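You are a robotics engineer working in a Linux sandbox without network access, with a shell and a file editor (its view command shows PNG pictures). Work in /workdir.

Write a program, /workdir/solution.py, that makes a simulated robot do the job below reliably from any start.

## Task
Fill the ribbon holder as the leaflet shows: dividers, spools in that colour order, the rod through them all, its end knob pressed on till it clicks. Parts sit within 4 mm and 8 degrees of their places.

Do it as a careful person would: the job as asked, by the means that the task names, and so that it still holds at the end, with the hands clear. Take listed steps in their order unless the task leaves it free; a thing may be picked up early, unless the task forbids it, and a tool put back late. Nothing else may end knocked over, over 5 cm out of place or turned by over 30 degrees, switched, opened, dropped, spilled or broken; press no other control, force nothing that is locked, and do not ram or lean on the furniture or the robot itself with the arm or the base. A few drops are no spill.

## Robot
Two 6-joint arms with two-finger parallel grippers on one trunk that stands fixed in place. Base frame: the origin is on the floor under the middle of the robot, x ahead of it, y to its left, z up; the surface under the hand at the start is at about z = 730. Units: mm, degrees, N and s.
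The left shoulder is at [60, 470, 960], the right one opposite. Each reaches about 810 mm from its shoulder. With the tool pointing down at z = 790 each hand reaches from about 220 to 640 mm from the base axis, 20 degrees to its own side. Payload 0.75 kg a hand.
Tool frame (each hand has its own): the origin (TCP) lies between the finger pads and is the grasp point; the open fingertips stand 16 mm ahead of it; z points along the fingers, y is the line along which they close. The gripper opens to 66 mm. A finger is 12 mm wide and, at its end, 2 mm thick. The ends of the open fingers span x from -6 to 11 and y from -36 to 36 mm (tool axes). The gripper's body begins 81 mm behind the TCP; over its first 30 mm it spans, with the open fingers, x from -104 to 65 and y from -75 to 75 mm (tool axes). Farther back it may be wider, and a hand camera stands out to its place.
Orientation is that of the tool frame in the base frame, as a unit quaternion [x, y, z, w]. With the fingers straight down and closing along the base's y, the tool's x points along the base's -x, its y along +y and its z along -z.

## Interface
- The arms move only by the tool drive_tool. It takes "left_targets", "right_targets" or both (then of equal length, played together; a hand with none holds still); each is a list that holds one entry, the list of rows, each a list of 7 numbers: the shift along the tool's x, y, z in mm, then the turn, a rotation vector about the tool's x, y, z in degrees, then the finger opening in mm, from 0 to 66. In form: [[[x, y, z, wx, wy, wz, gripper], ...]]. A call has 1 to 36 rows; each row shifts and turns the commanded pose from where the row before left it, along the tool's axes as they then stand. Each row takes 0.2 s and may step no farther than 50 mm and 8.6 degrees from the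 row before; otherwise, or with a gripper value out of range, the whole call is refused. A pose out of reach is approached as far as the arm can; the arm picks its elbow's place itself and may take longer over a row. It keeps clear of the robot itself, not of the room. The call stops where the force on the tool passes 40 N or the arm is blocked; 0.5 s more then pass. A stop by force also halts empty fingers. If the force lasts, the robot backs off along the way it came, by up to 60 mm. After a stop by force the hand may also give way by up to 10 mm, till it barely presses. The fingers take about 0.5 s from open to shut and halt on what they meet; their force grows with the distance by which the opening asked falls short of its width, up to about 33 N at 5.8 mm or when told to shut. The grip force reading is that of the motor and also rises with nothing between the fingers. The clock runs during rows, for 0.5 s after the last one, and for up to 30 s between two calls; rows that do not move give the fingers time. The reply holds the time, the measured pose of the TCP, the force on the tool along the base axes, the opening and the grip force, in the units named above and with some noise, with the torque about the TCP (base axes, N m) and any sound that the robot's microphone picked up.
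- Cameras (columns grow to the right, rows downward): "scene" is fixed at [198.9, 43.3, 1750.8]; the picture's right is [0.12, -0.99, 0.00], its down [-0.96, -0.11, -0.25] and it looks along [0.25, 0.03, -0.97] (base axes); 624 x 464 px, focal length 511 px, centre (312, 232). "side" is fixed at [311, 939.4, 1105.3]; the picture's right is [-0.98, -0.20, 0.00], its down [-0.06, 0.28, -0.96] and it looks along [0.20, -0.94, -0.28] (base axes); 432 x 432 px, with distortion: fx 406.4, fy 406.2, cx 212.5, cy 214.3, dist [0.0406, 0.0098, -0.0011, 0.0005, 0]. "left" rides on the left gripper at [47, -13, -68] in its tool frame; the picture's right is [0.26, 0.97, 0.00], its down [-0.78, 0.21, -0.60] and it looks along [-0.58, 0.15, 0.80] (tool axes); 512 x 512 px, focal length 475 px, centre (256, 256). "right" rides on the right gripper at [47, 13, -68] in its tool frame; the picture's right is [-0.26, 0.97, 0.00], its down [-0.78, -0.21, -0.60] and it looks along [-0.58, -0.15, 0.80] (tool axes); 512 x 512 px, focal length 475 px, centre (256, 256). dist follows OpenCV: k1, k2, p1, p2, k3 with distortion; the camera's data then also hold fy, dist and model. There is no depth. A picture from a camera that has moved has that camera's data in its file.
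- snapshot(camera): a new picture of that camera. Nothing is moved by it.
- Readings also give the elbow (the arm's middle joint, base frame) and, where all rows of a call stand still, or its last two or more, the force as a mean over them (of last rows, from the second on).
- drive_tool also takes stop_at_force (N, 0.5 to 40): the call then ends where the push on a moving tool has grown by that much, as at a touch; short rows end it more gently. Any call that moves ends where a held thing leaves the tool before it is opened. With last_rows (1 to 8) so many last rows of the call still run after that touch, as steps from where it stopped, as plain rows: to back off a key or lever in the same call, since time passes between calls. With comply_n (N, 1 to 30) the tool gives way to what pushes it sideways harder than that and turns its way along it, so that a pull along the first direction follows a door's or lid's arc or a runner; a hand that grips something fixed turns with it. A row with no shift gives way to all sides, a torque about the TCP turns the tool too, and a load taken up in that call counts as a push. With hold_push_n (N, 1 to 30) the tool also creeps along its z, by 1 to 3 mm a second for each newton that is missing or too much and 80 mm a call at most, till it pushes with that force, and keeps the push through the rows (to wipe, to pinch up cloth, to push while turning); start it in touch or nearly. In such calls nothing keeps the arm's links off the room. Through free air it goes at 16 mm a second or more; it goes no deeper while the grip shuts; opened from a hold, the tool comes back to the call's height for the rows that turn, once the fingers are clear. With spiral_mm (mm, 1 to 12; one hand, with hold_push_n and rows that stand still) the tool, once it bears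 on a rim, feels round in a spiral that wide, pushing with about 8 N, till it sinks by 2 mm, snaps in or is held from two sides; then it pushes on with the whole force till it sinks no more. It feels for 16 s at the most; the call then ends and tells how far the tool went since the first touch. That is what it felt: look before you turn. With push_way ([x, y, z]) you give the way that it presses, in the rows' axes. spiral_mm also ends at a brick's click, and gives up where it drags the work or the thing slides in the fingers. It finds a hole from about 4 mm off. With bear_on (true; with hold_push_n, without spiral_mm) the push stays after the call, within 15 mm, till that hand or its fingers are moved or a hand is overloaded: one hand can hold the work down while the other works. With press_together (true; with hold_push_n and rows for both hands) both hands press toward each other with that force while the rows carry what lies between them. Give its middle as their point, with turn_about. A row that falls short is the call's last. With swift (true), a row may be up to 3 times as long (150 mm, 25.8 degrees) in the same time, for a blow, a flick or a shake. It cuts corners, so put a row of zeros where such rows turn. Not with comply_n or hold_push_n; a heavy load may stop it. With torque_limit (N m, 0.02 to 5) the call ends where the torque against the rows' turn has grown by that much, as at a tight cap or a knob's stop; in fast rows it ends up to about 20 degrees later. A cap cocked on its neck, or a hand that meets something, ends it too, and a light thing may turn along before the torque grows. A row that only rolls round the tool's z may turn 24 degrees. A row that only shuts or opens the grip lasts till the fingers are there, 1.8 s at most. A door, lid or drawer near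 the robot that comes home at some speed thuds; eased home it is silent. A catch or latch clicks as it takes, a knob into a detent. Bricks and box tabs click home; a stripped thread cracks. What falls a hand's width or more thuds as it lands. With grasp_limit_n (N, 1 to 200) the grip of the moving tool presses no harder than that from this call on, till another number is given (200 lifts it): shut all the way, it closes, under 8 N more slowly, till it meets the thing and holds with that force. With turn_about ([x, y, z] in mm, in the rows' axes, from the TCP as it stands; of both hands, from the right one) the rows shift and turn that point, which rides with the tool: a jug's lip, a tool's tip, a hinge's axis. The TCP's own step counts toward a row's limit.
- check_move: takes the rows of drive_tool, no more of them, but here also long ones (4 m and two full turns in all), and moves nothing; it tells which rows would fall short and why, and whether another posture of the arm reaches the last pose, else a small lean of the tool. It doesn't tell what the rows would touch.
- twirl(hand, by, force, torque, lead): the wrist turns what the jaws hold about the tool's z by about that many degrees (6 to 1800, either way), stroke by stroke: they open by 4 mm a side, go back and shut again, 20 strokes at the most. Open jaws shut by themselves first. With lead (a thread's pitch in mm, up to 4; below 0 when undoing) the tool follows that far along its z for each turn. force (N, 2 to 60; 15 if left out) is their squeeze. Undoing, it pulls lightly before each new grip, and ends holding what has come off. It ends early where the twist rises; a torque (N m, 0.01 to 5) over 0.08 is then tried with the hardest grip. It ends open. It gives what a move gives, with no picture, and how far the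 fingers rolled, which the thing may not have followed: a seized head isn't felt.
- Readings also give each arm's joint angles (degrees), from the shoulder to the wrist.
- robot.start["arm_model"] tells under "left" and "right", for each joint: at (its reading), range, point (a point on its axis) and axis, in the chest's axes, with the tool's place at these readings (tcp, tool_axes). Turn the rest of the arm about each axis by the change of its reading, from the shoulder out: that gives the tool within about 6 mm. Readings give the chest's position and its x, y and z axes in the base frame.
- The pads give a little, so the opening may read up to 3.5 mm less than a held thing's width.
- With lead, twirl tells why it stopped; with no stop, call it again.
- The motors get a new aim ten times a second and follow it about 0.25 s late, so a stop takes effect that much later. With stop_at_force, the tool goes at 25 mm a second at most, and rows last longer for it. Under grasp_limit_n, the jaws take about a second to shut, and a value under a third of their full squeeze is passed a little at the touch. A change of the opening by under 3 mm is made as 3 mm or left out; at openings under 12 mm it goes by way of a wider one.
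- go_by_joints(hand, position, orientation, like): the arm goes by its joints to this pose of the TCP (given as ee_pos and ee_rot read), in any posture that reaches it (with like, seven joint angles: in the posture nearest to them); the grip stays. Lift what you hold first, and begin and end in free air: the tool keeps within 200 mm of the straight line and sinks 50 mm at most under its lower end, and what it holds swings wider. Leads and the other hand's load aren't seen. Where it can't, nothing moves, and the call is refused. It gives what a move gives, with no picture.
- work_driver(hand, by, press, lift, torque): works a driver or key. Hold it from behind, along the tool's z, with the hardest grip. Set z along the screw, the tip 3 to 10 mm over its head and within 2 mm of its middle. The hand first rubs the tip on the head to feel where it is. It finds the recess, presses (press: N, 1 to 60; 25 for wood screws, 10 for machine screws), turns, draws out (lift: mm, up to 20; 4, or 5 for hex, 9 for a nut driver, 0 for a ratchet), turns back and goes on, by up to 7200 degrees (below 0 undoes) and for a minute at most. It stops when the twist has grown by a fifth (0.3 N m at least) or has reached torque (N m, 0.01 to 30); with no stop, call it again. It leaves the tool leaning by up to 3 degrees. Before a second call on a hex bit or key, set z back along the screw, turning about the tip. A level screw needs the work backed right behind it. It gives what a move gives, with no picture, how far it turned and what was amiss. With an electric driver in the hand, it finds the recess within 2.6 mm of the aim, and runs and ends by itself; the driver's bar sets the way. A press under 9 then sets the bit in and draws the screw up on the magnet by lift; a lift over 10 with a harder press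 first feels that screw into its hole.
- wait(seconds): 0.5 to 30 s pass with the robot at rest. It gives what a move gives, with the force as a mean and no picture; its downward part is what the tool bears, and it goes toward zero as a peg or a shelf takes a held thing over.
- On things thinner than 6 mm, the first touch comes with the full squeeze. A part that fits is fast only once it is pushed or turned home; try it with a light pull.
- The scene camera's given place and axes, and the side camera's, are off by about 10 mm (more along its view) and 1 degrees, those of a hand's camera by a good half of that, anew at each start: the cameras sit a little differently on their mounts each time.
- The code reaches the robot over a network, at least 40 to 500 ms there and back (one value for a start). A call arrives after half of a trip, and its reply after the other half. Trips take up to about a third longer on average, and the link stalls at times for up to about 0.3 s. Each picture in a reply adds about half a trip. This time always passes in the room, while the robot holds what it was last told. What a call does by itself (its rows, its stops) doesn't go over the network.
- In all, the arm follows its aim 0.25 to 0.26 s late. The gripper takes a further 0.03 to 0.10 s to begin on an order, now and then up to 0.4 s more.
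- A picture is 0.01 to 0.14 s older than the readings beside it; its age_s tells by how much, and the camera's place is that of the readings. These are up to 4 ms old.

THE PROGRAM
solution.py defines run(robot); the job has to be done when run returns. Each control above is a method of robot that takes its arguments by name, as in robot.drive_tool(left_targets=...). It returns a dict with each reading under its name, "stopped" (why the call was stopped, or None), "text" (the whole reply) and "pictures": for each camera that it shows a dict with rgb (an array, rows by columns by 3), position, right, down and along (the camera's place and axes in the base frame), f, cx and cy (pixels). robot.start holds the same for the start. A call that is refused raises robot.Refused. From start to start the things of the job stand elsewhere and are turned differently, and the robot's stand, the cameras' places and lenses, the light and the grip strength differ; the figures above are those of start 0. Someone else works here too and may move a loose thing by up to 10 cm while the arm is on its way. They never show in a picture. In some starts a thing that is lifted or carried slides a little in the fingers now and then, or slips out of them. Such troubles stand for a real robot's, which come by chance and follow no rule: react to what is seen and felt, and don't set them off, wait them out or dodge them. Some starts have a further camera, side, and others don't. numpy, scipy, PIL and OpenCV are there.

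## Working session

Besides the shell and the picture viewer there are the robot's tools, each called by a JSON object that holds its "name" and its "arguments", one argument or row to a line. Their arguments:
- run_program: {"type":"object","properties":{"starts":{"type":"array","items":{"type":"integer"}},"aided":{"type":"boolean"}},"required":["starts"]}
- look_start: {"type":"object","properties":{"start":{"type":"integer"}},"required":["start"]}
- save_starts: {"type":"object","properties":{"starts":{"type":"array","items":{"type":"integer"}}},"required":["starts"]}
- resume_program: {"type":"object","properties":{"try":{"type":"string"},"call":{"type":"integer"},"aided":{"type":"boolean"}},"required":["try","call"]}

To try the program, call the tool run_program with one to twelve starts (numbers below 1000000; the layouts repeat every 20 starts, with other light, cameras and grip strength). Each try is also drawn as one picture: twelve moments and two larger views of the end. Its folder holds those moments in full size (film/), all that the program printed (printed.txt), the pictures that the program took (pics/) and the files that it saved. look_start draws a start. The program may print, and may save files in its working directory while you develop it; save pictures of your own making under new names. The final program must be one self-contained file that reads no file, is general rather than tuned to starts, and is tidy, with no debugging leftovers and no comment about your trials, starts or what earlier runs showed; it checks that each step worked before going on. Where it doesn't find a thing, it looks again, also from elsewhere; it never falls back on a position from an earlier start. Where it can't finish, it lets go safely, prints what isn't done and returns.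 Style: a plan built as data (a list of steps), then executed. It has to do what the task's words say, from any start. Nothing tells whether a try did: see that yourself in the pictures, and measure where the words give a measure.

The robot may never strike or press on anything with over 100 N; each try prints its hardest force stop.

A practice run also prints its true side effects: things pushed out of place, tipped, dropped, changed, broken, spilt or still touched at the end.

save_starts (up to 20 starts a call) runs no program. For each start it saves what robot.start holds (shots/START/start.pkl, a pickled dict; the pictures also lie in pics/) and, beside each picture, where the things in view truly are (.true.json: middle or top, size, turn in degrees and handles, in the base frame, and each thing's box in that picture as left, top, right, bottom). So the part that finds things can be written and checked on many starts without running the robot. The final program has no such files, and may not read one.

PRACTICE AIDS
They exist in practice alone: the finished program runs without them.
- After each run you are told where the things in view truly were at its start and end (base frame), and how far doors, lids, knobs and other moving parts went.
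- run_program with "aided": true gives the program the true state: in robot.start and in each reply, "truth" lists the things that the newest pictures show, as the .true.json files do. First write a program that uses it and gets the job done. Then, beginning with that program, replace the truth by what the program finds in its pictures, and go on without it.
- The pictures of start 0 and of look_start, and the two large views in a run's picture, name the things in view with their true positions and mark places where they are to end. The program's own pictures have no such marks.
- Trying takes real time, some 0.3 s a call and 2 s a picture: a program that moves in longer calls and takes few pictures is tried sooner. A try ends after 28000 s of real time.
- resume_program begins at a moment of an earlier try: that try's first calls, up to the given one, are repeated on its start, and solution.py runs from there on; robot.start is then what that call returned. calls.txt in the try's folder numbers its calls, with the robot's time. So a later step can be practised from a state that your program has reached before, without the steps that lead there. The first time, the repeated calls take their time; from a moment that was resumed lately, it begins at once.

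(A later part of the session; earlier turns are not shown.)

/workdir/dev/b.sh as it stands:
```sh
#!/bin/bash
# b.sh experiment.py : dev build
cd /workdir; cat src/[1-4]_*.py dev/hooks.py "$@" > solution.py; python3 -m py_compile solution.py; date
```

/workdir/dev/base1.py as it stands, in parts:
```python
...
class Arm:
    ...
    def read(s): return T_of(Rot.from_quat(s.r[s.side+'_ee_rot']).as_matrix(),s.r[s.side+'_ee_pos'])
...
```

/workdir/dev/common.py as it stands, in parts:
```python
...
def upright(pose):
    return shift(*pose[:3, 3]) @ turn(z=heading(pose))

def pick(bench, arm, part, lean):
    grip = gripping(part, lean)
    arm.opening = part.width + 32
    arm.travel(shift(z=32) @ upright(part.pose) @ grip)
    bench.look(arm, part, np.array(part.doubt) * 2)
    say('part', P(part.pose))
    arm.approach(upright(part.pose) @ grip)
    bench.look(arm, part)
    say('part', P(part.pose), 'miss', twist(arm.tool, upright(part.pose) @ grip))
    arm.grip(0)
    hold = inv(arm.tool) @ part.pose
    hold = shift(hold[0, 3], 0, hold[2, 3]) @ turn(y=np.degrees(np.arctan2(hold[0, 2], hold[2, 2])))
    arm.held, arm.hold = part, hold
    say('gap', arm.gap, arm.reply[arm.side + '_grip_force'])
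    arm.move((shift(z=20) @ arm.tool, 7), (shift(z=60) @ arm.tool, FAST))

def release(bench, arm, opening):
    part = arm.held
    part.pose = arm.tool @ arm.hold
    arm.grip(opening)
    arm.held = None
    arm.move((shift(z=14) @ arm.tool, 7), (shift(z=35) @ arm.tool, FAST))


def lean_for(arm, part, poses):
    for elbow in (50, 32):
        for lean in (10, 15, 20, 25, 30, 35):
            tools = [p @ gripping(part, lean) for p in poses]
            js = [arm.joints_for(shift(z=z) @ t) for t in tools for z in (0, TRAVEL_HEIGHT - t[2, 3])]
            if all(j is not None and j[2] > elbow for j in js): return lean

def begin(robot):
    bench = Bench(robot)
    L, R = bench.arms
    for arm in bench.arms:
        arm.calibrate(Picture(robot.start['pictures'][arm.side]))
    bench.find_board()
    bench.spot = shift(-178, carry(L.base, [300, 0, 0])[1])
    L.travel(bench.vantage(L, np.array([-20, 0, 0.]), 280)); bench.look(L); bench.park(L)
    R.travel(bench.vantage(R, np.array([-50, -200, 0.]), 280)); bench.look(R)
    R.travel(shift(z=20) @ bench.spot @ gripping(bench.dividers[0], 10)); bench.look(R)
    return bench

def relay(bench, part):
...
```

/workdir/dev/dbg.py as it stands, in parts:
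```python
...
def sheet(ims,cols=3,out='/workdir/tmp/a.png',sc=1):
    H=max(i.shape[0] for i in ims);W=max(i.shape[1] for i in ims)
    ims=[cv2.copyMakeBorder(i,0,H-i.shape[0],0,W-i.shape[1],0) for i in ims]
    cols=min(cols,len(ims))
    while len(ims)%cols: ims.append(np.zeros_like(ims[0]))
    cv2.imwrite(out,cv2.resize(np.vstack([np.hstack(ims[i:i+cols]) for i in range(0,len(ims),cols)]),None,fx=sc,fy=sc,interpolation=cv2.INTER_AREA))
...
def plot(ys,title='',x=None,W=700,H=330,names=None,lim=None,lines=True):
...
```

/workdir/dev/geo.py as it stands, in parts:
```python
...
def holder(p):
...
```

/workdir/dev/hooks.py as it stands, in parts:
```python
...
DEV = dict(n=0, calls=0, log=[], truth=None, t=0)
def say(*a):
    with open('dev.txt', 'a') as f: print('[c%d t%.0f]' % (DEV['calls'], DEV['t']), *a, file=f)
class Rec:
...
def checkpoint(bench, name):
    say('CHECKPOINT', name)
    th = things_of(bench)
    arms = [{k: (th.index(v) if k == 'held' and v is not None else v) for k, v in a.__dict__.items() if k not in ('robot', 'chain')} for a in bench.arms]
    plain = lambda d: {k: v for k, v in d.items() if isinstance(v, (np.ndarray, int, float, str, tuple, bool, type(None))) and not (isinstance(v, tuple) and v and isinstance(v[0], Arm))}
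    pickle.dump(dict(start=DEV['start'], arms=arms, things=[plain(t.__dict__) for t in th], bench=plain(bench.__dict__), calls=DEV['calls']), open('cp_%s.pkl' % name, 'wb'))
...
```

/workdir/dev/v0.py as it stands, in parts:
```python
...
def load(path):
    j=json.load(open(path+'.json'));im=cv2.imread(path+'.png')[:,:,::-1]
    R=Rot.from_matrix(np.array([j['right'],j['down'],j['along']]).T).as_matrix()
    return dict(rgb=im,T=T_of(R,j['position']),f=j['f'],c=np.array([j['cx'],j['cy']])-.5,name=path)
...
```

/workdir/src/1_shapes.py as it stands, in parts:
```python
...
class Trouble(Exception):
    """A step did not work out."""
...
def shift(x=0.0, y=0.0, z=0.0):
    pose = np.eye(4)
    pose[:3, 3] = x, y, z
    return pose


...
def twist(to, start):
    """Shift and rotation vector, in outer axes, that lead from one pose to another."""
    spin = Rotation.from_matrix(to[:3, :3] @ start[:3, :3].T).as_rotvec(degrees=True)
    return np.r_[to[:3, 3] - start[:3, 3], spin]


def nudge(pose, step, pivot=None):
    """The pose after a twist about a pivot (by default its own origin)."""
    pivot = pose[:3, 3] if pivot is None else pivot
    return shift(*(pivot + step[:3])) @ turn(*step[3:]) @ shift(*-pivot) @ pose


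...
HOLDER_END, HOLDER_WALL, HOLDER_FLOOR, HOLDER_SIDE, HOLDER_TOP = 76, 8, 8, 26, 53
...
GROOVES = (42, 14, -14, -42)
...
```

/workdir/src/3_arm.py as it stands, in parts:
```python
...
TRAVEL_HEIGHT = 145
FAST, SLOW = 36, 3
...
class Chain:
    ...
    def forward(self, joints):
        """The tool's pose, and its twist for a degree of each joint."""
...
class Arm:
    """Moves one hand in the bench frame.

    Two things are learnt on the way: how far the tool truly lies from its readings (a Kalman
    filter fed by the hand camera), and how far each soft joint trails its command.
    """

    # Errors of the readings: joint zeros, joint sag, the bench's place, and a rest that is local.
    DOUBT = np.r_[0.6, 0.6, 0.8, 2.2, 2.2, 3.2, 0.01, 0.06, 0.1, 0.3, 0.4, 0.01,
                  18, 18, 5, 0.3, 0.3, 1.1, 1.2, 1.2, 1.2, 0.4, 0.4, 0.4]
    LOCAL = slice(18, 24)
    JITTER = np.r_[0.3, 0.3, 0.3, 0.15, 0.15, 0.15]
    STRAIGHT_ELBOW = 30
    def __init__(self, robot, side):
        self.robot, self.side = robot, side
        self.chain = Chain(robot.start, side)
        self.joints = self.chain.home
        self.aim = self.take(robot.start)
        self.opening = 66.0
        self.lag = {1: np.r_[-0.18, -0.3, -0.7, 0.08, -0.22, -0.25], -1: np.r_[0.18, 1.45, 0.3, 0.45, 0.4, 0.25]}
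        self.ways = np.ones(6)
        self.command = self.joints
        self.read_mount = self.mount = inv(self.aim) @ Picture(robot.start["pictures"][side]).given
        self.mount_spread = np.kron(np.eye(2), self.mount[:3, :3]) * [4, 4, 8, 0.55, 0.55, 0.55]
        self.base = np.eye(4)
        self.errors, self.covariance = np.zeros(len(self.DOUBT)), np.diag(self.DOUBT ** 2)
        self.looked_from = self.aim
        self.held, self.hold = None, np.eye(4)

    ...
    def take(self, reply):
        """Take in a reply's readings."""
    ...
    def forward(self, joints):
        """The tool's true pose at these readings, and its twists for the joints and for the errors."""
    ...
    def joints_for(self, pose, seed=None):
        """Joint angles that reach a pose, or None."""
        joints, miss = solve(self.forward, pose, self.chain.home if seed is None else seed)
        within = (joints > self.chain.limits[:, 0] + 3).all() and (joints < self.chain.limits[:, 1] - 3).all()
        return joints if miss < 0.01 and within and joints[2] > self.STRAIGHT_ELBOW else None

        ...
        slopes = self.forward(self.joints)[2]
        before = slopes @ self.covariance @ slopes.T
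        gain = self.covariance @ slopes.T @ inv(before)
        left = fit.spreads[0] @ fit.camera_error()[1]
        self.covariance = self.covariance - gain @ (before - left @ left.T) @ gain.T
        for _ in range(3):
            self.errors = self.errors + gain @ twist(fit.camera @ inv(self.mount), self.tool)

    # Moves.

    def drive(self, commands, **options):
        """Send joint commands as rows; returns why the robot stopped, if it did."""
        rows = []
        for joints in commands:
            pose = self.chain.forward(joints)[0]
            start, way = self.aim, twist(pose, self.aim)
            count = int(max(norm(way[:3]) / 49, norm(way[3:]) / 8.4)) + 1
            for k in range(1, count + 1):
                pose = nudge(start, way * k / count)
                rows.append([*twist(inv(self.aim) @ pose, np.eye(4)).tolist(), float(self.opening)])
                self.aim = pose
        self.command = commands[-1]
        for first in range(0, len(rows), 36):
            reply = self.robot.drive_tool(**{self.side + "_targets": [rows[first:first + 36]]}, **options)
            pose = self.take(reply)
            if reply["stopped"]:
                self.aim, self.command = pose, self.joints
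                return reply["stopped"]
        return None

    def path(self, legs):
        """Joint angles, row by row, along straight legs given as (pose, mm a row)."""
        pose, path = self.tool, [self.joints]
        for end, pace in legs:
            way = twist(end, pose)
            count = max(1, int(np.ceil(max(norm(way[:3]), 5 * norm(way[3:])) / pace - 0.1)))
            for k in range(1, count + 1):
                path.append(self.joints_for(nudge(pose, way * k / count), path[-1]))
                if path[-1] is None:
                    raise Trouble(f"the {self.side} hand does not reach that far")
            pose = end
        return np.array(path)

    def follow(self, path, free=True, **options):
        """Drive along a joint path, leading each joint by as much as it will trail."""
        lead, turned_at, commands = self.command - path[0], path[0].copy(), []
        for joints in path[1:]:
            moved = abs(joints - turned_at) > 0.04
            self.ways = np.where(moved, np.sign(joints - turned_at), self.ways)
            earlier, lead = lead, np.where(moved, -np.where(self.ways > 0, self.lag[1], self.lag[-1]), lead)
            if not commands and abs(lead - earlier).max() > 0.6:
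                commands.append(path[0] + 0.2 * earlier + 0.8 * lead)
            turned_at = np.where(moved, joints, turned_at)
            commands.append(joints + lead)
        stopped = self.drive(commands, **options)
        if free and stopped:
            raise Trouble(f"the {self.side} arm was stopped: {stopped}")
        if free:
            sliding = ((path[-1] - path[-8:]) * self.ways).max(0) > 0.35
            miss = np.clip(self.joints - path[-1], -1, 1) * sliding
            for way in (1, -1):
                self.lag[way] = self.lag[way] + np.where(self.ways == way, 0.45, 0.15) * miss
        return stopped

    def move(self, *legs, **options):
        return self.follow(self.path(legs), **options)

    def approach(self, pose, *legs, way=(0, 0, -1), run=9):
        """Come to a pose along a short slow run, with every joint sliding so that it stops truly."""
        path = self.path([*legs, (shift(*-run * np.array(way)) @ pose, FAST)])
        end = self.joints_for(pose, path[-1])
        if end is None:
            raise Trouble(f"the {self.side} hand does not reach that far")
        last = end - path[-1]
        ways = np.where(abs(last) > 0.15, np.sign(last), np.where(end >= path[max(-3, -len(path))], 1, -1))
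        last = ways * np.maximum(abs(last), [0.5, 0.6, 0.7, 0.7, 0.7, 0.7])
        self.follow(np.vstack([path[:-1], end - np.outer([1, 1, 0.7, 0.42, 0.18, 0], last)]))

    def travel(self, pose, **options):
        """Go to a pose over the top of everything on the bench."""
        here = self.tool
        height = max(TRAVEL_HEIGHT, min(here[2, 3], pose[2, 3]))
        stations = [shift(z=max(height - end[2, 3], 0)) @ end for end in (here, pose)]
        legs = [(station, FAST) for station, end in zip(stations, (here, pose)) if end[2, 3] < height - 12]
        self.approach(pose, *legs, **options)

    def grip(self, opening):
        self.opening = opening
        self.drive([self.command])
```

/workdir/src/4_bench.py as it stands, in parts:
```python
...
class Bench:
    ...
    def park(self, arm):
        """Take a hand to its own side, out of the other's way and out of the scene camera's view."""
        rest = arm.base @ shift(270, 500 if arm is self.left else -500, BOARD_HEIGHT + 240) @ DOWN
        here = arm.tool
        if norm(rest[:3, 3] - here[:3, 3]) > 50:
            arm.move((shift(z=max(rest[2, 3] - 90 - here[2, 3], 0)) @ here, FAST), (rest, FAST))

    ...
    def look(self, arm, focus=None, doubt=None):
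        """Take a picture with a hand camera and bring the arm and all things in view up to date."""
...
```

{"name": "run_program", "arguments": {
  "starts": [0,12,23,30],
  "aided": true
}}

```text
start 0: the program ran to its end; ended at 309 s after 144 calls; force stops 0; side effects: none; picture: runs/013_start0/film.png
truly, at the start (base frame, mm): ribbon spool middle [380.0, -25.0, 765.0], turned 0.0 degrees; ribbon spool middle [380.0, -181.0, 765.0], turned 0.0 degrees; ribbon spool middle [380.0, -129.0, 765.0], turned 0.0 degrees; ribbon spool middle [380.0, 27.0, 765.0], turned 0.0 degrees; ribbon spool middle [380.0, -77.0, 765.0], turned 0.0 degrees; divider middle [530.0, -68.0, 759.0], turned -90.0 degrees; divider middle [530.0, -108.0, 759.0], turned -90.0 degrees; divider middle [530.0, -148.0, 759.0], turned -90.0 degrees; divider middle [530.0, -188.0, 759.0], turned -90.0 degrees; spool rod middle [360.0, 324.0, 757.0], turned -179.0 degrees; end knob middle [346.0, 133.0, 748.0], turned 7.0 degrees; ribbon work board middle [450.0, 122.0, 744.0], turned -90.0 degrees; ribbon holder middle [490.0, 122.0, 767.0], turned -90.0 degrees
truly, at the end (base frame, mm): ribbon spool middle [380.0, -25.0, 765.0], turned 0.0 degrees; ribbon spool middle [380.0, -181.0, 765.0], turned 0.0 degrees; ribbon spool middle [380.0, -129.0, 765.0], turned 0.0 degrees; ribbon spool middle [380.0, 27.0, 765.0], turned 0.0 degrees; ribbon spool middle [380.0, -77.0, 765.0], turned 0.0 degrees; divider middle [530.0, -68.0, 759.0], turned -90.0 degrees; divider middle [530.0, -108.0, 759.0], turned -90.0 degrees; divider middle [530.0, -148.0, 759.0], turned -90.0 degrees; divider middle [530.0, -188.0, 759.0], turned -90.0 degrees; spool rod middle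 [360.0, 324.0, 757.0], turned -179.0 degrees; end knob middle [346.0, 133.0, 748.0], turned 7.0 degrees; ribbon work board middle [450.0, 122.0, 744.0], turned -90.0 degrees; ribbon holder middle [490.0, 122.0, 767.0], turned -90.0 degrees; leaf pane middle [446.0, 608.0, 739.0], turned 0.0 degrees; leaf pane middle [444.0, 692.0, 739.0], turned -94.0 degrees; leaf pane middle [552.0, 596.0, 739.0], turned 144.0 degrees

start 12: the program ran to its end; ended at 315 s after 144 calls; force stops 0; side effects: none; picture: runs/013_start12/film.png
truly, at the start (base frame, mm): ribbon spool middle [380.0, 25.0, 765.0], turned 0.0 degrees; ribbon spool middle [380.0, -131.0, 765.0], turned 0.0 degrees; ribbon spool middle [380.0, -79.0, 765.0], turned 0.0 degrees; ribbon spool middle [380.0, 77.0, 765.0], turned 0.0 degrees; ribbon spool middle [380.0, -27.0, 765.0], turned 0.0 degrees; divider middle [530.0, -18.0, 759.0], turned -90.0 degrees; divider middle [530.0, -58.0, 759.0], turned -90.0 degrees; divider middle [530.0, -98.0, 759.0], turned -90.0 degrees; divider middle [530.0, -138.0, 759.0], turned -90.0 degrees; spool rod middle [360.0, 374.0, 757.0], turned -179.0 degrees; end knob middle [402.0, 276.0, 748.0], turned -127.0 degrees; ribbon work board middle [450.0, 172.0, 744.0], turned -90.0 degrees; ribbon holder middle [490.0, 172.0, 767.0], turned -90.0 degrees
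truly, at the end (base frame, mm): ribbon spool middle [380.0, 25.0, 765.0], turned 0.0 degrees; ribbon spool middle [380.0, -131.0, 765.0], turned 0.0 degrees; ribbon spool middle [380.0, -79.0, 765.0], turned 0.0 degrees; ribbon spool middle [380.0, 77.0, 765.0], turned 0.0 degrees; ribbon spool middle [380.0, -27.0, 765.0], turned 0.0 degrees; divider middle [530.0, -18.0, 759.0], turned -90.0 degrees; divider middle [530.0, -58.0, 759.0], turned -90.0 degrees; divider middle [530.0, -98.0, 759.0], turned -90.0 degrees; divider middle [530.0, -138.0, 759.0], turned -90.0 degrees; spool rod middle [360.0, 374.0, 757.0], turned -179.0 degrees; end knob middle [402.0, 276.0, 748.0], turned -127.0 degrees; ribbon work board middle [450.0, 172.0, 744.0], turned -90.0 degrees; ribbon holder middle [490.0, 172.0, 767.0], turned -90.0 degrees; leaf pane middle [446.0, 658.0, 739.0], turned 0.0 degrees; leaf pane middle [444.0, 742.0, 739.0], turned -94.0 degrees; leaf pane middle [552.0, 646.0, 739.0], turned 144.0 degrees

start 23: the program ran to its end; ended at 321 s after 144 calls; force stops 0; side effects: none; picture: runs/013_start23/film.png
truly, at the start (base frame, mm): ribbon spool middle [330.0, -125.0, 765.0], turned 0.0 degrees; ribbon spool middle [330.0, -281.0, 765.0], turned 0.0 degrees; ribbon spool middle [330.0, -229.0, 765.0], turned 0.0 degrees; ribbon spool middle [330.0, -73.0, 765.0], turned 0.0 degrees; ribbon spool middle [330.0, -177.0, 765.0], turned 0.0 degrees; divider middle [480.0, -168.0, 759.0], turned -90.0 degrees; divider middle [480.0, -208.0, 759.0], turned -90.0 degrees; divider middle [480.0, -248.0, 759.0], turned -90.0 degrees; divider middle [480.0, -288.0, 759.0], turned -90.0 degrees; spool rod middle [310.0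, 224.0, 757.0], turned -179.0 degrees; end knob middle [354.0, -19.0, 748.0], turned -73.0 degrees; ribbon holder middle [440.0, 22.0, 767.0], turned -90.0 degrees; ribbon work board middle [400.0, 22.0, 744.0], turned -90.0 degrees; ribbon holder leaflet middle [738.0, 3.0, 863.0], turned -103.0 degrees
truly, at the end (base frame, mm): ribbon spool middle [330.0, -125.0, 765.0], turned 0.0 degrees; ribbon spool middle [330.0, -281.0, 765.0], turned 0.0 degrees; ribbon spool middle [330.0, -229.0, 765.0], turned 0.0 degrees; ribbon spool middle [330.0, -73.0, 765.0], turned 0.0 degrees; ribbon spool middle [330.0, -177.0, 765.0], turned 0.0 degrees; divider middle [480.0, -168.0, 759.0], turned -90.0 degrees; divider middle [480.0, -208.0, 759.0], turned -90.0 degrees; divider middle [480.0, -248.0, 759.0], turned -90.0 degrees; divider middle [480.0, -288.0, 759.0], turned -90.0 degrees; spool rod middle [310.0, 224.0, 757.0], turned -179.0 degrees; end knob middle [354.0, -19.0, 748.0], turned -73.0 degrees; ribbon work board middle [400.0, 22.0, 744.0], turned -90.0 degrees; ribbon holder middle [440.0, 22.0, 767.0], turned -90.0 degrees; leaf pane middle [396.0, 508.0, 739.0], turned 0.0 degrees; leaf pane middle [394.0, 592.0, 739.0], turned -94.0 degrees; leaf pane middle [502.0, 496.0, 739.0], turned 144.0 degrees

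start 30: the program ran to its end; ended at 331 s after 144 calls; force stops 0; side effects: none; picture: runs/013_start30/film.png
truly, at the start (base frame, mm): ribbon spool middle [330.0, -175.0, 765.0], turned 0.0 degrees; ribbon spool middle [330.0, -331.0, 765.0], turned 0.0 degrees; ribbon spool middle [330.0, -279.0, 765.0], turned 0.0 degrees; ribbon spool middle [330.0, -123.0, 765.0], turned 0.0 degrees; ribbon spool middle [330.0, -227.0, 765.0], turned 0.0 degrees; divider middle [480.0, -218.0, 759.0], turned -90.0 degrees; divider middle [480.0, -258.0, 759.0], turned -90.0 degrees; divider middle [480.0, -298.0, 759.0], turned -90.0 degrees; divider middle [480.0, -338.0, 759.0], turned -90.0 degrees; spool rod middle [310.0, 174.0, 757.0], turned -179.0 degrees; end knob middle [348.0, -66.0, 748.0], turned 163.0 degrees; ribbon holder middle [440.0, -28.0, 767.0], turned -90.0 degrees; ribbon work board middle [400.0, -28.0, 744.0], turned -90.0 degrees; ribbon holder leaflet middle [717.0, 8.0, 863.0], turned -86.0 degrees
truly, at the end (base frame, mm): ribbon spool middle [330.0, -175.0, 765.0], turned 0.0 degrees; ribbon spool middle [330.0, -331.0, 765.0], turned 0.0 degrees; ribbon spool middle [330.0, -279.0, 765.0], turned 0.0 degrees; ribbon spool middle [330.0, -123.0, 765.0], turned 0.0 degrees; ribbon spool middle [330.0, -227.0, 765.0], turned 0.0 degrees; divider middle [480.0, -218.0, 759.0], turned -90.0 degrees; divider middle [480.0, -258.0, 759.0], turned -90.0 degrees; divider middle [480.0, -298.0, 759.0], turned -90.0 degrees; divider middle [480.0, -338.0, 759.0], turned -90.0 degrees; spool rod middle [310.0, 174.0, 757.0], turned -179.0 degrees; end knob middle [348.0, -66.0, 748.0], turned 163.0 degrees; ribbon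 work board middle [400.0, -28.0, 744.0], turned -90.0 degrees; ribbon holder middle [440.0, -28.0, 767.0], turned -90.0 degrees; leaf pane middle [396.0, 458.0, 739.0], turned 0.0 degrees; leaf pane middle [394.0, 542.0, 739.0], turned -94.0 degrees; leaf pane middle [495.0, 524.0, 739.0], turned 38.0 degrees
```

```bash
cd /workdir; cat > tmp/t.py <<'E'
import sys;sys.path.insert(0,'dev');from dbg import *
g=lib()
for s in (0,12,23,30):
  O,chs=pickle.load(open(f'runs/013_start{s}/out.pkl','rb'))
  for side,ch in zip(('left','right'),chs):
    C=g['Chain'].__new__(g['Chain']);C.__dict__.update(ch)
    o=[x for x in O if x['side']==side and x['tag']=='go']
    d=np.array([x['q']-x['cmd'] for x in o]);w=np.array([x['w'] for x in o]);J=np.array([C.forward(x['q'])[1] for x in o]);ld=J[:,2]
    res=np.zeros_like(d);P=[]
    for j in range(6):
        A=np.c_[np.ones(len(d)),w[:,j],ld[:,j]-ld[:,j].mean()];p=np.linalg.lstsq(A,d[:,j],rcond=1e-3)[0];res[:,j]=d[:,j]-A@p;P.append(p)
    P=np.array(P)
    print(s,side,'c',P[:,0],'f',P[:,1],'s',P[:,2],'res',res.std(0),'cart',np.einsum('nij,nj->ni',J,res).std(0)[:3])
    dn=[]
    for a,b in zip(O,O[1:]):
        if b['tag']=='down' and b['side']==side: dn.append(g['twist'](C.forward(b['q'])[0],C.forward(a['q'])[0])[:3])
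    print('    down',np.mean(dn,0),np.std(dn,0),'load',ld.mean(0),ld.std(0))
E
python3 tmp/t.py
```

```text
0 left c [ 0.11  0.93  0.29 -0.07  0.02  0.11] f [-0.16 -0.64 -0.25 -0.12 -0.1   0.01] s [ 0.   -0.15 -0.   -0.08 -0.12 -0.  ] res [0.14 0.23 0.19 0.26 0.22 0.33] cart [0.65 0.67 1.54]
    down [-0.7   0.14 -5.59] [0.59 0.87 1.61] load [ 0.   -7.44 -5.17 -0.44 -0.55  0.  ] [0.   1.68 0.44 0.38 0.31 0.  ]
0 right c [ 0.05  0.88  0.51 -0.03 -0.1   0.21] f [-0.13 -0.71 -0.31 -0.17 -0.15 -0.07] s [ 0.   -0.11 -0.04 -0.02 -0.09  0.  ] res [0.14 0.16 0.19 0.22 0.22 0.32] cart [0.86 0.92 1.26]
    down [-0.   -0.17 -5.03] [0.89 0.8  0.79] load [ 0.   -7.26 -5.04 -0.57 -0.48 -0.  ] [0.   1.5  0.6  0.48 0.62 0.  ]
12 left c [ 0.17  0.87  0.5  -0.11  0.01  0.25] f [-0.17 -0.69 -0.35 -0.12 -0.13 -0.21] s [ 0.   -0.11 -0.19  0.01 -0.02  0.  ] res [0.16 0.19 0.19 0.27 0.17 0.3 ] cart [0.57 0.75 1.32]
    down [-0.24 -0.08 -4.9 ] [0.53 0.56 0.49] load [ 0.   -7.43 -5.16 -0.44 -0.54 -0.  ] [0.   1.69 0.45 0.38 0.31 0.  ]
12 right c [ 0.06  0.94  0.5  -0.1  -0.13  0.26] f [-0.16 -0.72 -0.4  -0.15 -0.11 -0.06] s [ 0.   -0.1  -0.08 -0.22 -0.05  0.  ] res [0.1  0.18 0.17 0.2  0.22 0.29] cart [0.7  0.71 1.38]
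    down [-0.56 -0.19 -5.29] [0.77 0.78 0.89] load [ 0.   -7.27 -5.04 -0.57 -0.49 -0.  ] [0.   1.5  0.6  0.48 0.62 0.  ]
23 left c [ 0.1   0.84  0.49 -0.08 -0.05  0.2 ] f [-0.12 -0.68 -0.29 -0.11 -0.16 -0.07] s [ 0.   -0.13 -0.13 -0.06 -0.05 -0.  ] res [0.09 0.23 0.18 0.23 0.19 0.28] cart [0.56 0.45 1.44]
    down [-0.59 -0.03 -5.16] [0.62 0.41 0.53] load [ 0.   -7.44 -5.17 -0.44 -0.55 -0.  ] [0.   1.69 0.45 0.38 0.31 0.  ]
23 right c [0.08 0.93 0.4  0.02 0.02 0.11] f [-0.12 -0.73 -0.26 -0.16 -0.17 -0.12] s [ 0.   -0.12  0.01 -0.16 -0.05  0.  ] res [0.11 0.18 0.17 0.22 0.24 0.28] cart [0.63 0.58 1.3 ]
    down [-0.36  0.   -5.33] [0.48 0.5  0.68] load [ 0.   -7.26 -5.03 -0.57 -0.48 -0.  ] [0.   1.5  0.6  0.48 0.62 0.  ]
30 left c [ 0.15  0.82  0.52 -0.12 -0.06  0.18] f [-0.18 -0.66 -0.26 -0.05 -0.09 -0.07] s [ 0.   -0.11 -0.14 -0.11 -0.13  0.  ] res [0.13 0.22 0.19 0.24 0.18 0.29] cart [0.66 0.74 1.61]
    down [-0.47 -0.08 -4.74] [0.48 0.5  0.87] load [ 0.   -7.43 -5.16 -0.45 -0.55  0.  ] [0.   1.68 0.45 0.38 0.31 0.  ]
30 right c [ 0.02  0.93  0.5   0.04 -0.04  0.12] f [-0.18 -0.74 -0.31 -0.14 -0.08 -0.02] s [ 0.   -0.14  0.02 -0.   -0.07 -0.  ] res [0.11 0.17 0.18 0.18 0.21 0.27] cart [0.7  0.66 1.09]
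    down [-0.11 -0.09 -4.91] [0.56 0.63 0.76] load [ 0.   -7.26 -5.03 -0.57 -0.48  0.  ] [0.   1.5  0.6  0.48 0.61 0.  ]
```

```bash
cd /workdir; cat > tmp/t.py <<'E'
import sys;sys.path.insert(0,'dev');from dbg import *
g=lib();ims=[];ALL=[]
for s in (0,12,23,30):
  O,chs=pickle.load(open(f'runs/013_start{s}/out.pkl','rb'))
  for side,ch in zip(('left','right'),chs):
    C=g['Chain'].__new__(g['Chain']);C.__dict__.update(ch)
    o=[x for x in O if x['side']==side and x['tag']=='go']
    d=np.array([x['q']-x['cmd'] for x in o]);w=np.array([x['w'] for x in o]);J=np.array([C.forward(x['q'])[1] for x in o]);ld=J[:,2]
    res=d+w*[.15,.7,.3,.13,.12,.08]+ld*[0,.12,.09,0,0,0]
    e=np.einsum('nij,nj->ni',J,res);ALL.append(e)
    print(s,side,'mean',e.mean(0),'between',e.reshape(-1,3,6).mean(1).std(0),'within',e.reshape(-1,3,6).std(1,ddof=1).mean(0))
    ims.append(plot(e[:,:3],f'{s} {side}',lim=(-4,4),H=250))
sheet(ims,2)
E
python3 tmp/t.py
```

```text
0 left mean [ 0.32 -0.96  0.26 -0.02 -0.09 -0.05] between [0.52 0.45 1.37 0.15 0.15 0.09] within [0.57 0.55 1.18 0.14 0.17 0.15]
0 right mean [-0.42  0.25 -0.29  0.1   0.   -0.08] between [0.62 0.57 0.97 0.12 0.12 0.09] within [0.66 0.67 0.93 0.08 0.16 0.13]
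12 left mean [-0.38 -0.8   0.17  0.01 -0.07  0.  ] between [0.43 0.47 0.91 0.12 0.1  0.06] within [0.44 0.72 0.79 0.13 0.2  0.14]
12 right mean [-0.07  0.49 -0.38  0.07 -0.04 -0.09] between [0.58 0.66 1.14 0.15 0.13 0.12] within [0.63 0.65 1.18 0.15 0.17 0.11]
23 left mean [-0.17 -0.61  0.22 -0.03 -0.1   0.02] between [0.4  0.3  1.   0.11 0.14 0.07] within [0.45 0.39 0.85 0.13 0.14 0.1 ]
23 right mean [-0.49  0.43 -0.28  0.01  0.08 -0.02] between [0.6  0.39 1.05 0.11 0.11 0.08] within [0.43 0.35 0.93 0.15 0.15 0.13]
30 left mean [-0.35 -0.55  0.12  0.04 -0.1  -0.05] between [0.42 0.59 1.11 0.13 0.14 0.08] within [0.43 0.47 1.07 0.14 0.17 0.13]
30 right mean [-0.36  0.11 -0.62  0.04  0.06 -0.08] between [0.58 0.47 0.86 0.07 0.1  0.09] within [0.56 0.49 0.91 0.15 0.12 0.13]
```

View /workdir/tmp/a.png

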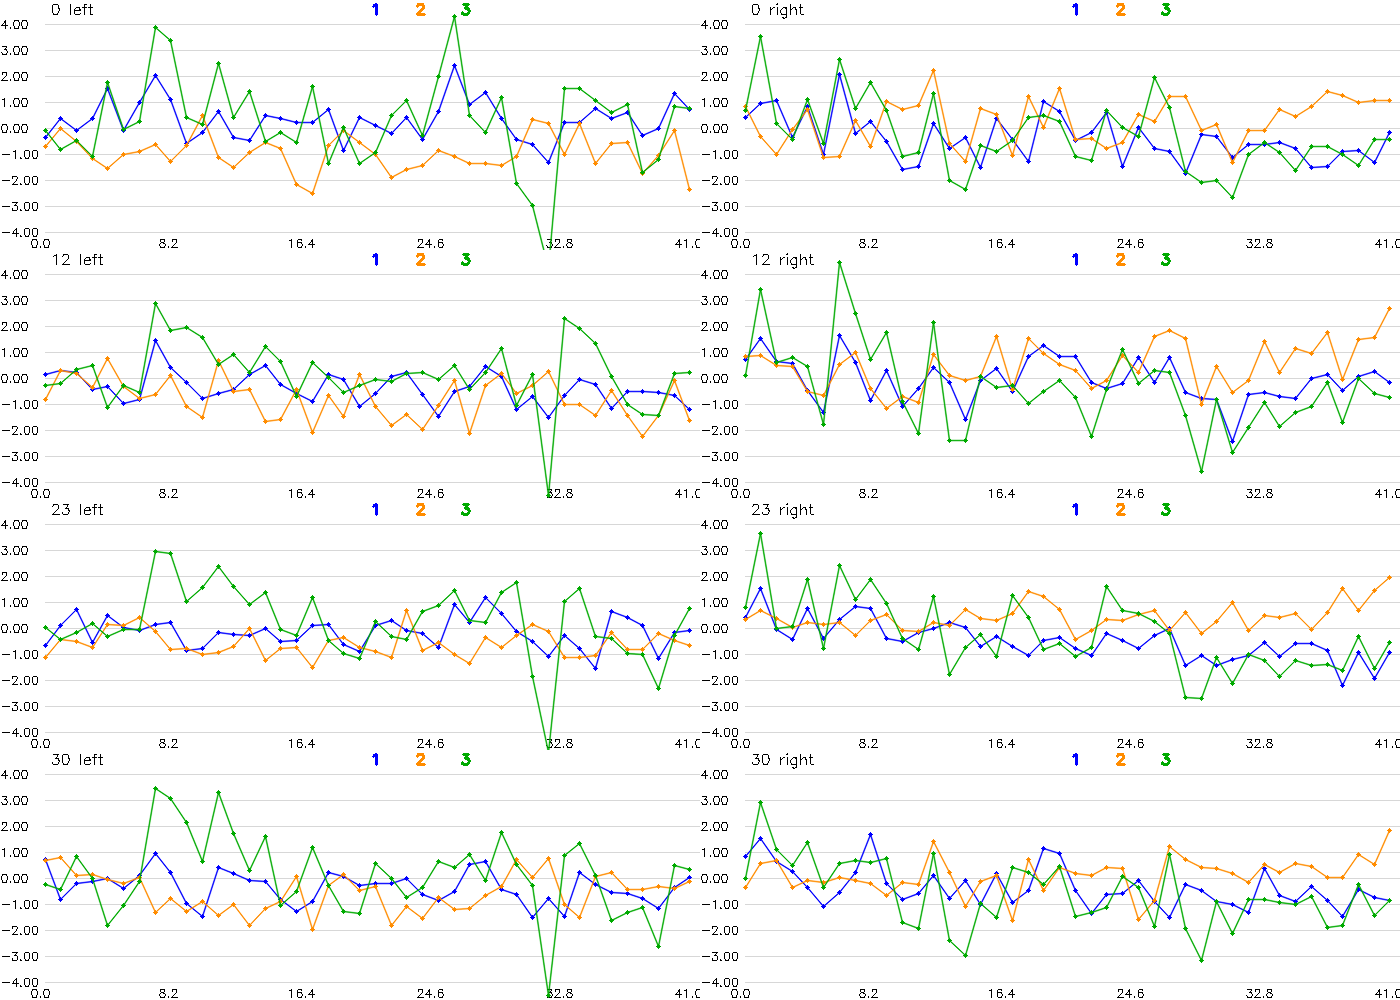

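```bash
cd /workdir; cat > tmp/t.py <<'E'
import sys;sys.path.insert(0,'dev');from dbg import *
np.set_printoptions(precision=3)
g=lib();D=[];W=[];JJ=[];S=[];N=[]
for s in (0,12,23,30):
  O,chs=pickle.load(open(f'runs/013_start{s}/out.pkl','rb'))
  for side,ch in zip(('left','right'),chs):
    C=g['Chain'].__new__(g['Chain']);C.__dict__.update(ch)
    o=[x for x in O if x['side']==side and x['tag']=='go']
    D+=[x['q']-x['cmd'] for x in o];W+=[x['w'] for x in o];JJ+=[C.forward(x['q'])[1] for x in o];S+=[1 if side=='left' else -1]*len(o);N+=list(range(len(o)))
D,W,JJ,S,N=map(np.array,(D,W,JJ,S,N));ld=-JJ[:,2];one=np.ones(len(D))
def fit(feats,label):
    # joint fit, weighted in Cartesian space
    cols=[];names=[]
    for j,fs in enumerate(feats):
        for n,f in fs: cols.append((JJ[:,:,j]*f[:,None]*[1,1,.7,4,4,4]).ravel());names.append(f'J{j+1}:{n}')
    A=np.array(cols).T;b=(np.einsum('nij,nj->ni',JJ,D)*[1,1,.7,4,4,4]).ravel();p=np.linalg.lstsq(A,b,rcond=None)[0]
    r=(b-A@p).reshape(-1,6)/[1,1,.7,4,4,4];print(label,'rms',np.sqrt((r**2).mean(0)));print('  ',' '.join('%s=%.3f'%x for x in zip(names,p)));return r
w=lambda j:('w',W[:,j]);l=lambda j:('l%d'%(j+1),ld[:,j]);wl=lambda j,k:('wl%d'%(k+1),W[:,j]*abs(ld[:,k]));c=('c',one)
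fit([[w(0)],[w(1),l(1)],[w(2),l(2)],[w(3)],[w(4)],[w(5)]],'base')
fit([[w(0)],[w(1),l(1),wl(1,1)],[w(2),l(2)],[w(3)],[w(4)],[w(5)]],'+wl')
fit([[w(0)],[w(1),l(1),l(2),wl(1,1)],[w(2),l(2)],[w(3),l(3)],[w(4),l(4)],[w(5)]],'+l')
fit([[w(0),c],[w(1),l(1),l(2),wl(1,1),c],[w(2),l(2),c],[w(3),l(3),c],[w(4),l(4),c],[w(5),c]],'+c')
t=('t',N/42);ts=('ts',N/42*S)
fit([[w(0),t,ts],[w(1),l(1),l(2),wl(1,1),t],[w(2),l(2),t],[w(3),l(3),t,ts],[w(4),l(4),t],[w(5),t,ts]],'+t')
x=lambda j,k:('w%d'%(k+1),W[:,k])
fit([[w(0),x(0,3),c],[w(1),l(1),l(2),wl(1,1),x(1,2)],[w(2),l(2),x(2,1),x(2,4)],[w(3),l(3),x(3,0),c],[w(4),l(4),x(4,1),x(4,2)],[w(5),x(5,0),c]],'+cross')
E
python3 tmp/t.py
```

```text
base rms [0.868 0.803 1.423 0.177 0.207 0.156]
   J1:w=-0.145 J2:w=-0.719 J2:l2=0.127 J3:w=-0.335 J3:l3=0.079 J4:w=-0.101 J5:w=-0.141 J6:w=-0.074
+wl rms [0.873 0.779 1.156 0.168 0.177 0.156]
   J1:w=-0.145 J2:w=-0.146 J2:l2=0.131 J2:wl2=-0.074 J3:w=-0.348 J3:l3=0.077 J4:w=-0.105 J5:w=-0.127 J6:w=-0.077
+l rms [0.707 0.758 1.    0.165 0.161 0.149]
   J1:w=-0.148 J2:w=-0.072 J2:l2=0.194 J2:l3=-0.103 J2:wl2=-0.085 J3:w=-0.345 J3:l3=0.090 J4:w=-0.087 J4:l4=0.150 J5:w=-0.116 J5:l5=-0.097 J6:w=-0.076
+c rms [0.643 0.705 0.944 0.162 0.154 0.149]
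   J1:w=-0.155 J1:c=0.079 J2:w=-0.149 J2:l2=0.210 J2:l3=-0.206 J2:wl2=-0.076 J2:c=0.418 J3:w=-0.338 J3:l3=0.073 J3:c=0.075 J4:w=-0.084 J4:l4=0.122 J4:c=-0.059 J5:w=-0.122 J5:l5=-0.043 J5:c=-0.002 J6:w=-0.075 J6:c=0.112
+t rms [0.632 0.692 0.829 0.154 0.16  0.145]
   J1:w=-0.157 J1:t=0.154 J1:ts=0.032 J2:w=-0.050 J2:l2=0.193 J2:l3=-0.123 J2:wl2=-0.086 J2:t=0.222 J3:w=-0.354 J3:l3=0.093 J3:t=-0.008 J4:w=-0.093 J4:l4=0.108 J4:t=-0.129 J4:ts=-0.060 J5:w=-0.121 J5:l5=-0.052 J5:t=-0.035 J6:w=-0.070 J6:t=0.239 J6:ts=-0.032
+cross rms [0.638 0.696 1.005 0.161 0.153 0.15 ]
   J1:w=-0.148 J1:w4=0.007 J1:c=0.077 J2:w=-0.098 J2:l2=0.195 J2:l3=-0.104 J2:wl2=-0.084 J2:w3=0.001 J3:w=-0.356 J3:l3=0.092 J3:w2=0.040 J3:w5=-0.013 J4:w=-0.086 J4:l4=0.118 J4:w1=-0.010 J4:c=-0.057 J5:w=-0.107 J5:l5=-0.097 J5:w2=-0.041 J5:w3=0.010 J6:w=-0.077 J6:w1=0.029 J6:c=0.109
```

```bash
cd /workdir; python3 - <<'E'
s=open('src/3_arm.py').read()
a=s.index('    # Moves.')
s=s[:a]+'''    # Moves.

    def drive(self, commands, **options):
        """Send joint commands as rows; returns why the robot stopped, if it did."""
        rows = []
        for joints in commands:
            start, way = self.aim, twist(self.chain.forward(joints)[0], self.aim)
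            count = int(max(norm(way[:3]) / 49, norm(way[3:]) / 8.4)) + 1
            for k in range(1, count + 1):
                row = twist(inv(self.aim) @ nudge(start, way * k / count), np.eye(4)).round(2)
                rows.append([*row.tolist(), float(self.opening)])
                self.aim = self.aim @ nudge(np.eye(4), row)
        self.command = commands[-1]
        for first in range(0, len(rows), 36):
            reply = self.robot.drive_tool(**{self.side + "_targets": [rows[first:first + 36]]}, **options)
            self.take(reply)
            if reply["stopped"]:
                self.settle()
                return reply["stopped"]
        return None

    def settle(self):
        """Command the arm to stay where it is. Rows are relative, so this also fixes where they start from."""
        self.command = self.joints + self.lead(self.joints, 0)
        self.aim = self.chain.forward(self.command)[0]
        try:
            self.take(self.robot.go_by_joints(
                hand=self.side, position=self.aim[:3, 3].tolist(), like=np.insert(self.command, 2, 0).tolist(),
                orientation=Rotation.from_matrix(self.aim[:3, :3]).as_quat().tolist()))
        except self.robot.Refused:
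            pass

    def lead(self, joints, ways):
        """How far the command must lie beyond joints that sag and that slide these ways against friction."""
        load = -self.chain.forward(joints)[1][2]
        sag = np.r_[0, 0.194 * load[1] - 0.11 * load[2], 0.09 * load[2], 0.12 * load[3], 0, 0]
        return ways * np.r_[0.15, 0.07 + 0.085 * load[1], 0.34, 0.09, 0.12, 0.08] - sag

    def path(self, legs, ease=True):
        """Joint angles, row by row, along straight legs given as (pose, mm a row), starting and ending gently."""
        poses = [self.tool] + [pose for pose, _ in legs]
        ways = [twist(end, start) for start, end in zip(poses, poses[1:])]
        lengths = [max(norm(way[:3]), 5 * norm(way[3:]), 0.01) for way in ways]
        path, done = [self.joints], 0
        for start, way, length, (_, pace) in zip(poses, ways, lengths, legs):
            share = 0
            while share < 1:
                step = min(pace, 3 + 1.5 * done, 0.5 + 0.45 * (sum(lengths) - done) if ease else pace)
                step = min(step, (1 - share) * length + 1e-6)
                share, done = share + step / length, done + step
                path.append(self.joints_for(nudge(start, way * share), path[-1]))
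                if path[-1] is None:
                    raise Trouble(f"the {self.side} hand does not reach that far")
        return np.array(path)

    def follow(self, path, free=True, **options):
        """Drive along a joint path, leading each joint by as much as it will trail."""
        ways, commands = np.zeros(6), []
        for before, joints in zip(path, path[1:]):
            ways = np.clip(ways + (joints - before) / 0.08, -1, 1)
            commands.append(joints + self.lead(joints, ways))
        stopped = self.drive(commands, **options)
        if free and stopped:
            raise Trouble(f"the {self.side} arm was stopped: {stopped}")
        return stopped

    def move(self, *legs, ease=True, **options):
        return self.follow(self.path(legs, ease), **options)

    def travel(self, pose, ease=True):
        """Go to a pose over the top of everything on the bench."""
        here = self.tool
        height = max(TRAVEL_HEIGHT, min(here[2, 3], pose[2, 3]))
        stations = [shift(z=height - end[2, 3]) @ end for end in (here, pose) if end[2, 3] < height - 12]
        self.move(*[(station, FAST) for station in stations], (pose, FAST), ease=ease)

    def grip(self, opening):
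        self.opening = opening
        self.drive([self.command])
'''
s=s.replace('''        self.lag = {1: np.r_[-0.18, -0.3, -0.7, 0.08, -0.22, -0.25], -1: np.r_[0.18, 1.45, 0.3, 0.45, 0.4, 0.25]}
        self.ways = np.ones(6)
''','')
s=s.replace('''    Two things are learnt on the way: how far the tool truly lies from its readings (a Kalman
    filter fed by the hand camera), and how far each soft joint trails its command.''','''    How far the tool truly lies from its readings is learnt on the way, by a Kalman filter
    that the hand camera feeds.''')
open('src/3_arm.py','w').write(s)
s=open('src/4_bench.py').read()
s=s.replace('''@ here, FAST), (rest, FAST))''','''@ here, FAST), (rest, FAST), ease=False)
            arm.settle()''')
open('src/4_bench.py','w').write(s)
s=open('dev/common.py').read()
s=s.replace("arm.approach(upright(part.pose) @ grip)","arm.move((upright(part.pose) @ grip, 12))")
s=s.replace("(shift(z=60) @ arm.tool, FAST))","(shift(z=60) @ arm.tool, FAST), ease=False)").replace("(shift(z=35) @ arm.tool, FAST))","(shift(z=35) @ arm.tool, FAST), ease=False)")
s=s.replace("robot.start['pictures'][arm.side]))\n","robot.start['pictures'][arm.side])); arm.settle()\n")
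open('dev/common.py','w').write(s)
E
cat > dev/e12.py <<'E'

def run(robot):
    robot = Rec(robot); DEV['keep'] = 1
    bench = begin(robot); L, R = bench.arms
    part = bench.dividers[0]
    relay(bench, part)
    pick(bench, L, part, lean_for(L, part, [part.pose, shift(0, -42, 9)]))
    checkpoint(bench, 'held')
    for rep in range(2):
      for gy in GROOVES:
        for mode in ('plain', 'wind', 'sweep'):
            goal = lambda z, x=0, y=0: bench.holder.pose @ shift(x, gy + y, HOLDER_SIDE + z) @ inv(L.hold)
            where = lambda: P(inv(bench.holder.pose @ shift(0, gy, HOLDER_SIDE)) @ L.tool @ L.hold)
            L.move((shift(z=max(0, 12 - where()[2])) @ L.tool, 8), (goal(12, 3, -6), FAST), (goal(6), FAST)); bench.look(L); say('over', gy, mode, where(), L.force)
            t0 = DEV['t']; trim = np.zeros(2)
            for k in range(6):
                x, y = -trim
                if mode == 'plain':
                    L.move((goal(5, x, y), 6), (goal(-5, x, y), 3), free=False)
                elif mode == 'wind':
                    L.move((goal(9, x - 5, y - 2), 8), (goal(5, x - 1.5, y - .6), 3), (goal(2.5, x, y), 2), (goal(-5, x, y), 2.5), free=False)
                else:
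                    s = (-1) ** k
                    L.move((goal(6, x, y + 2 * s), 6), (goal(-3, x, y + 2 * s), 3), (goal(-4, x, y - 4 * s), 1.5), (goal(-5, x, y), 2), free=False)
                w = where(); say('  peck', w, L.force)
                if w[2] < -2: break
                trim += .4 * (w[:2] * [1, mode != 'sweep'])
            bench.look(L); say('RESULT', mode, k + 1, w[2] < -2, 'time %.0f' % (DEV['t'] - t0), where(), P(bench.holder.pose))
            if w[2] < -2 and rep == 0 and mode == 'plain':
                L.move((goal(-19), 4), free=False); say('  floor', where(), L.force); bench.look(L)
E
dev/b.sh dev/common.py dev/e12.py
```

```text
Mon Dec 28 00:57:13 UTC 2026
```

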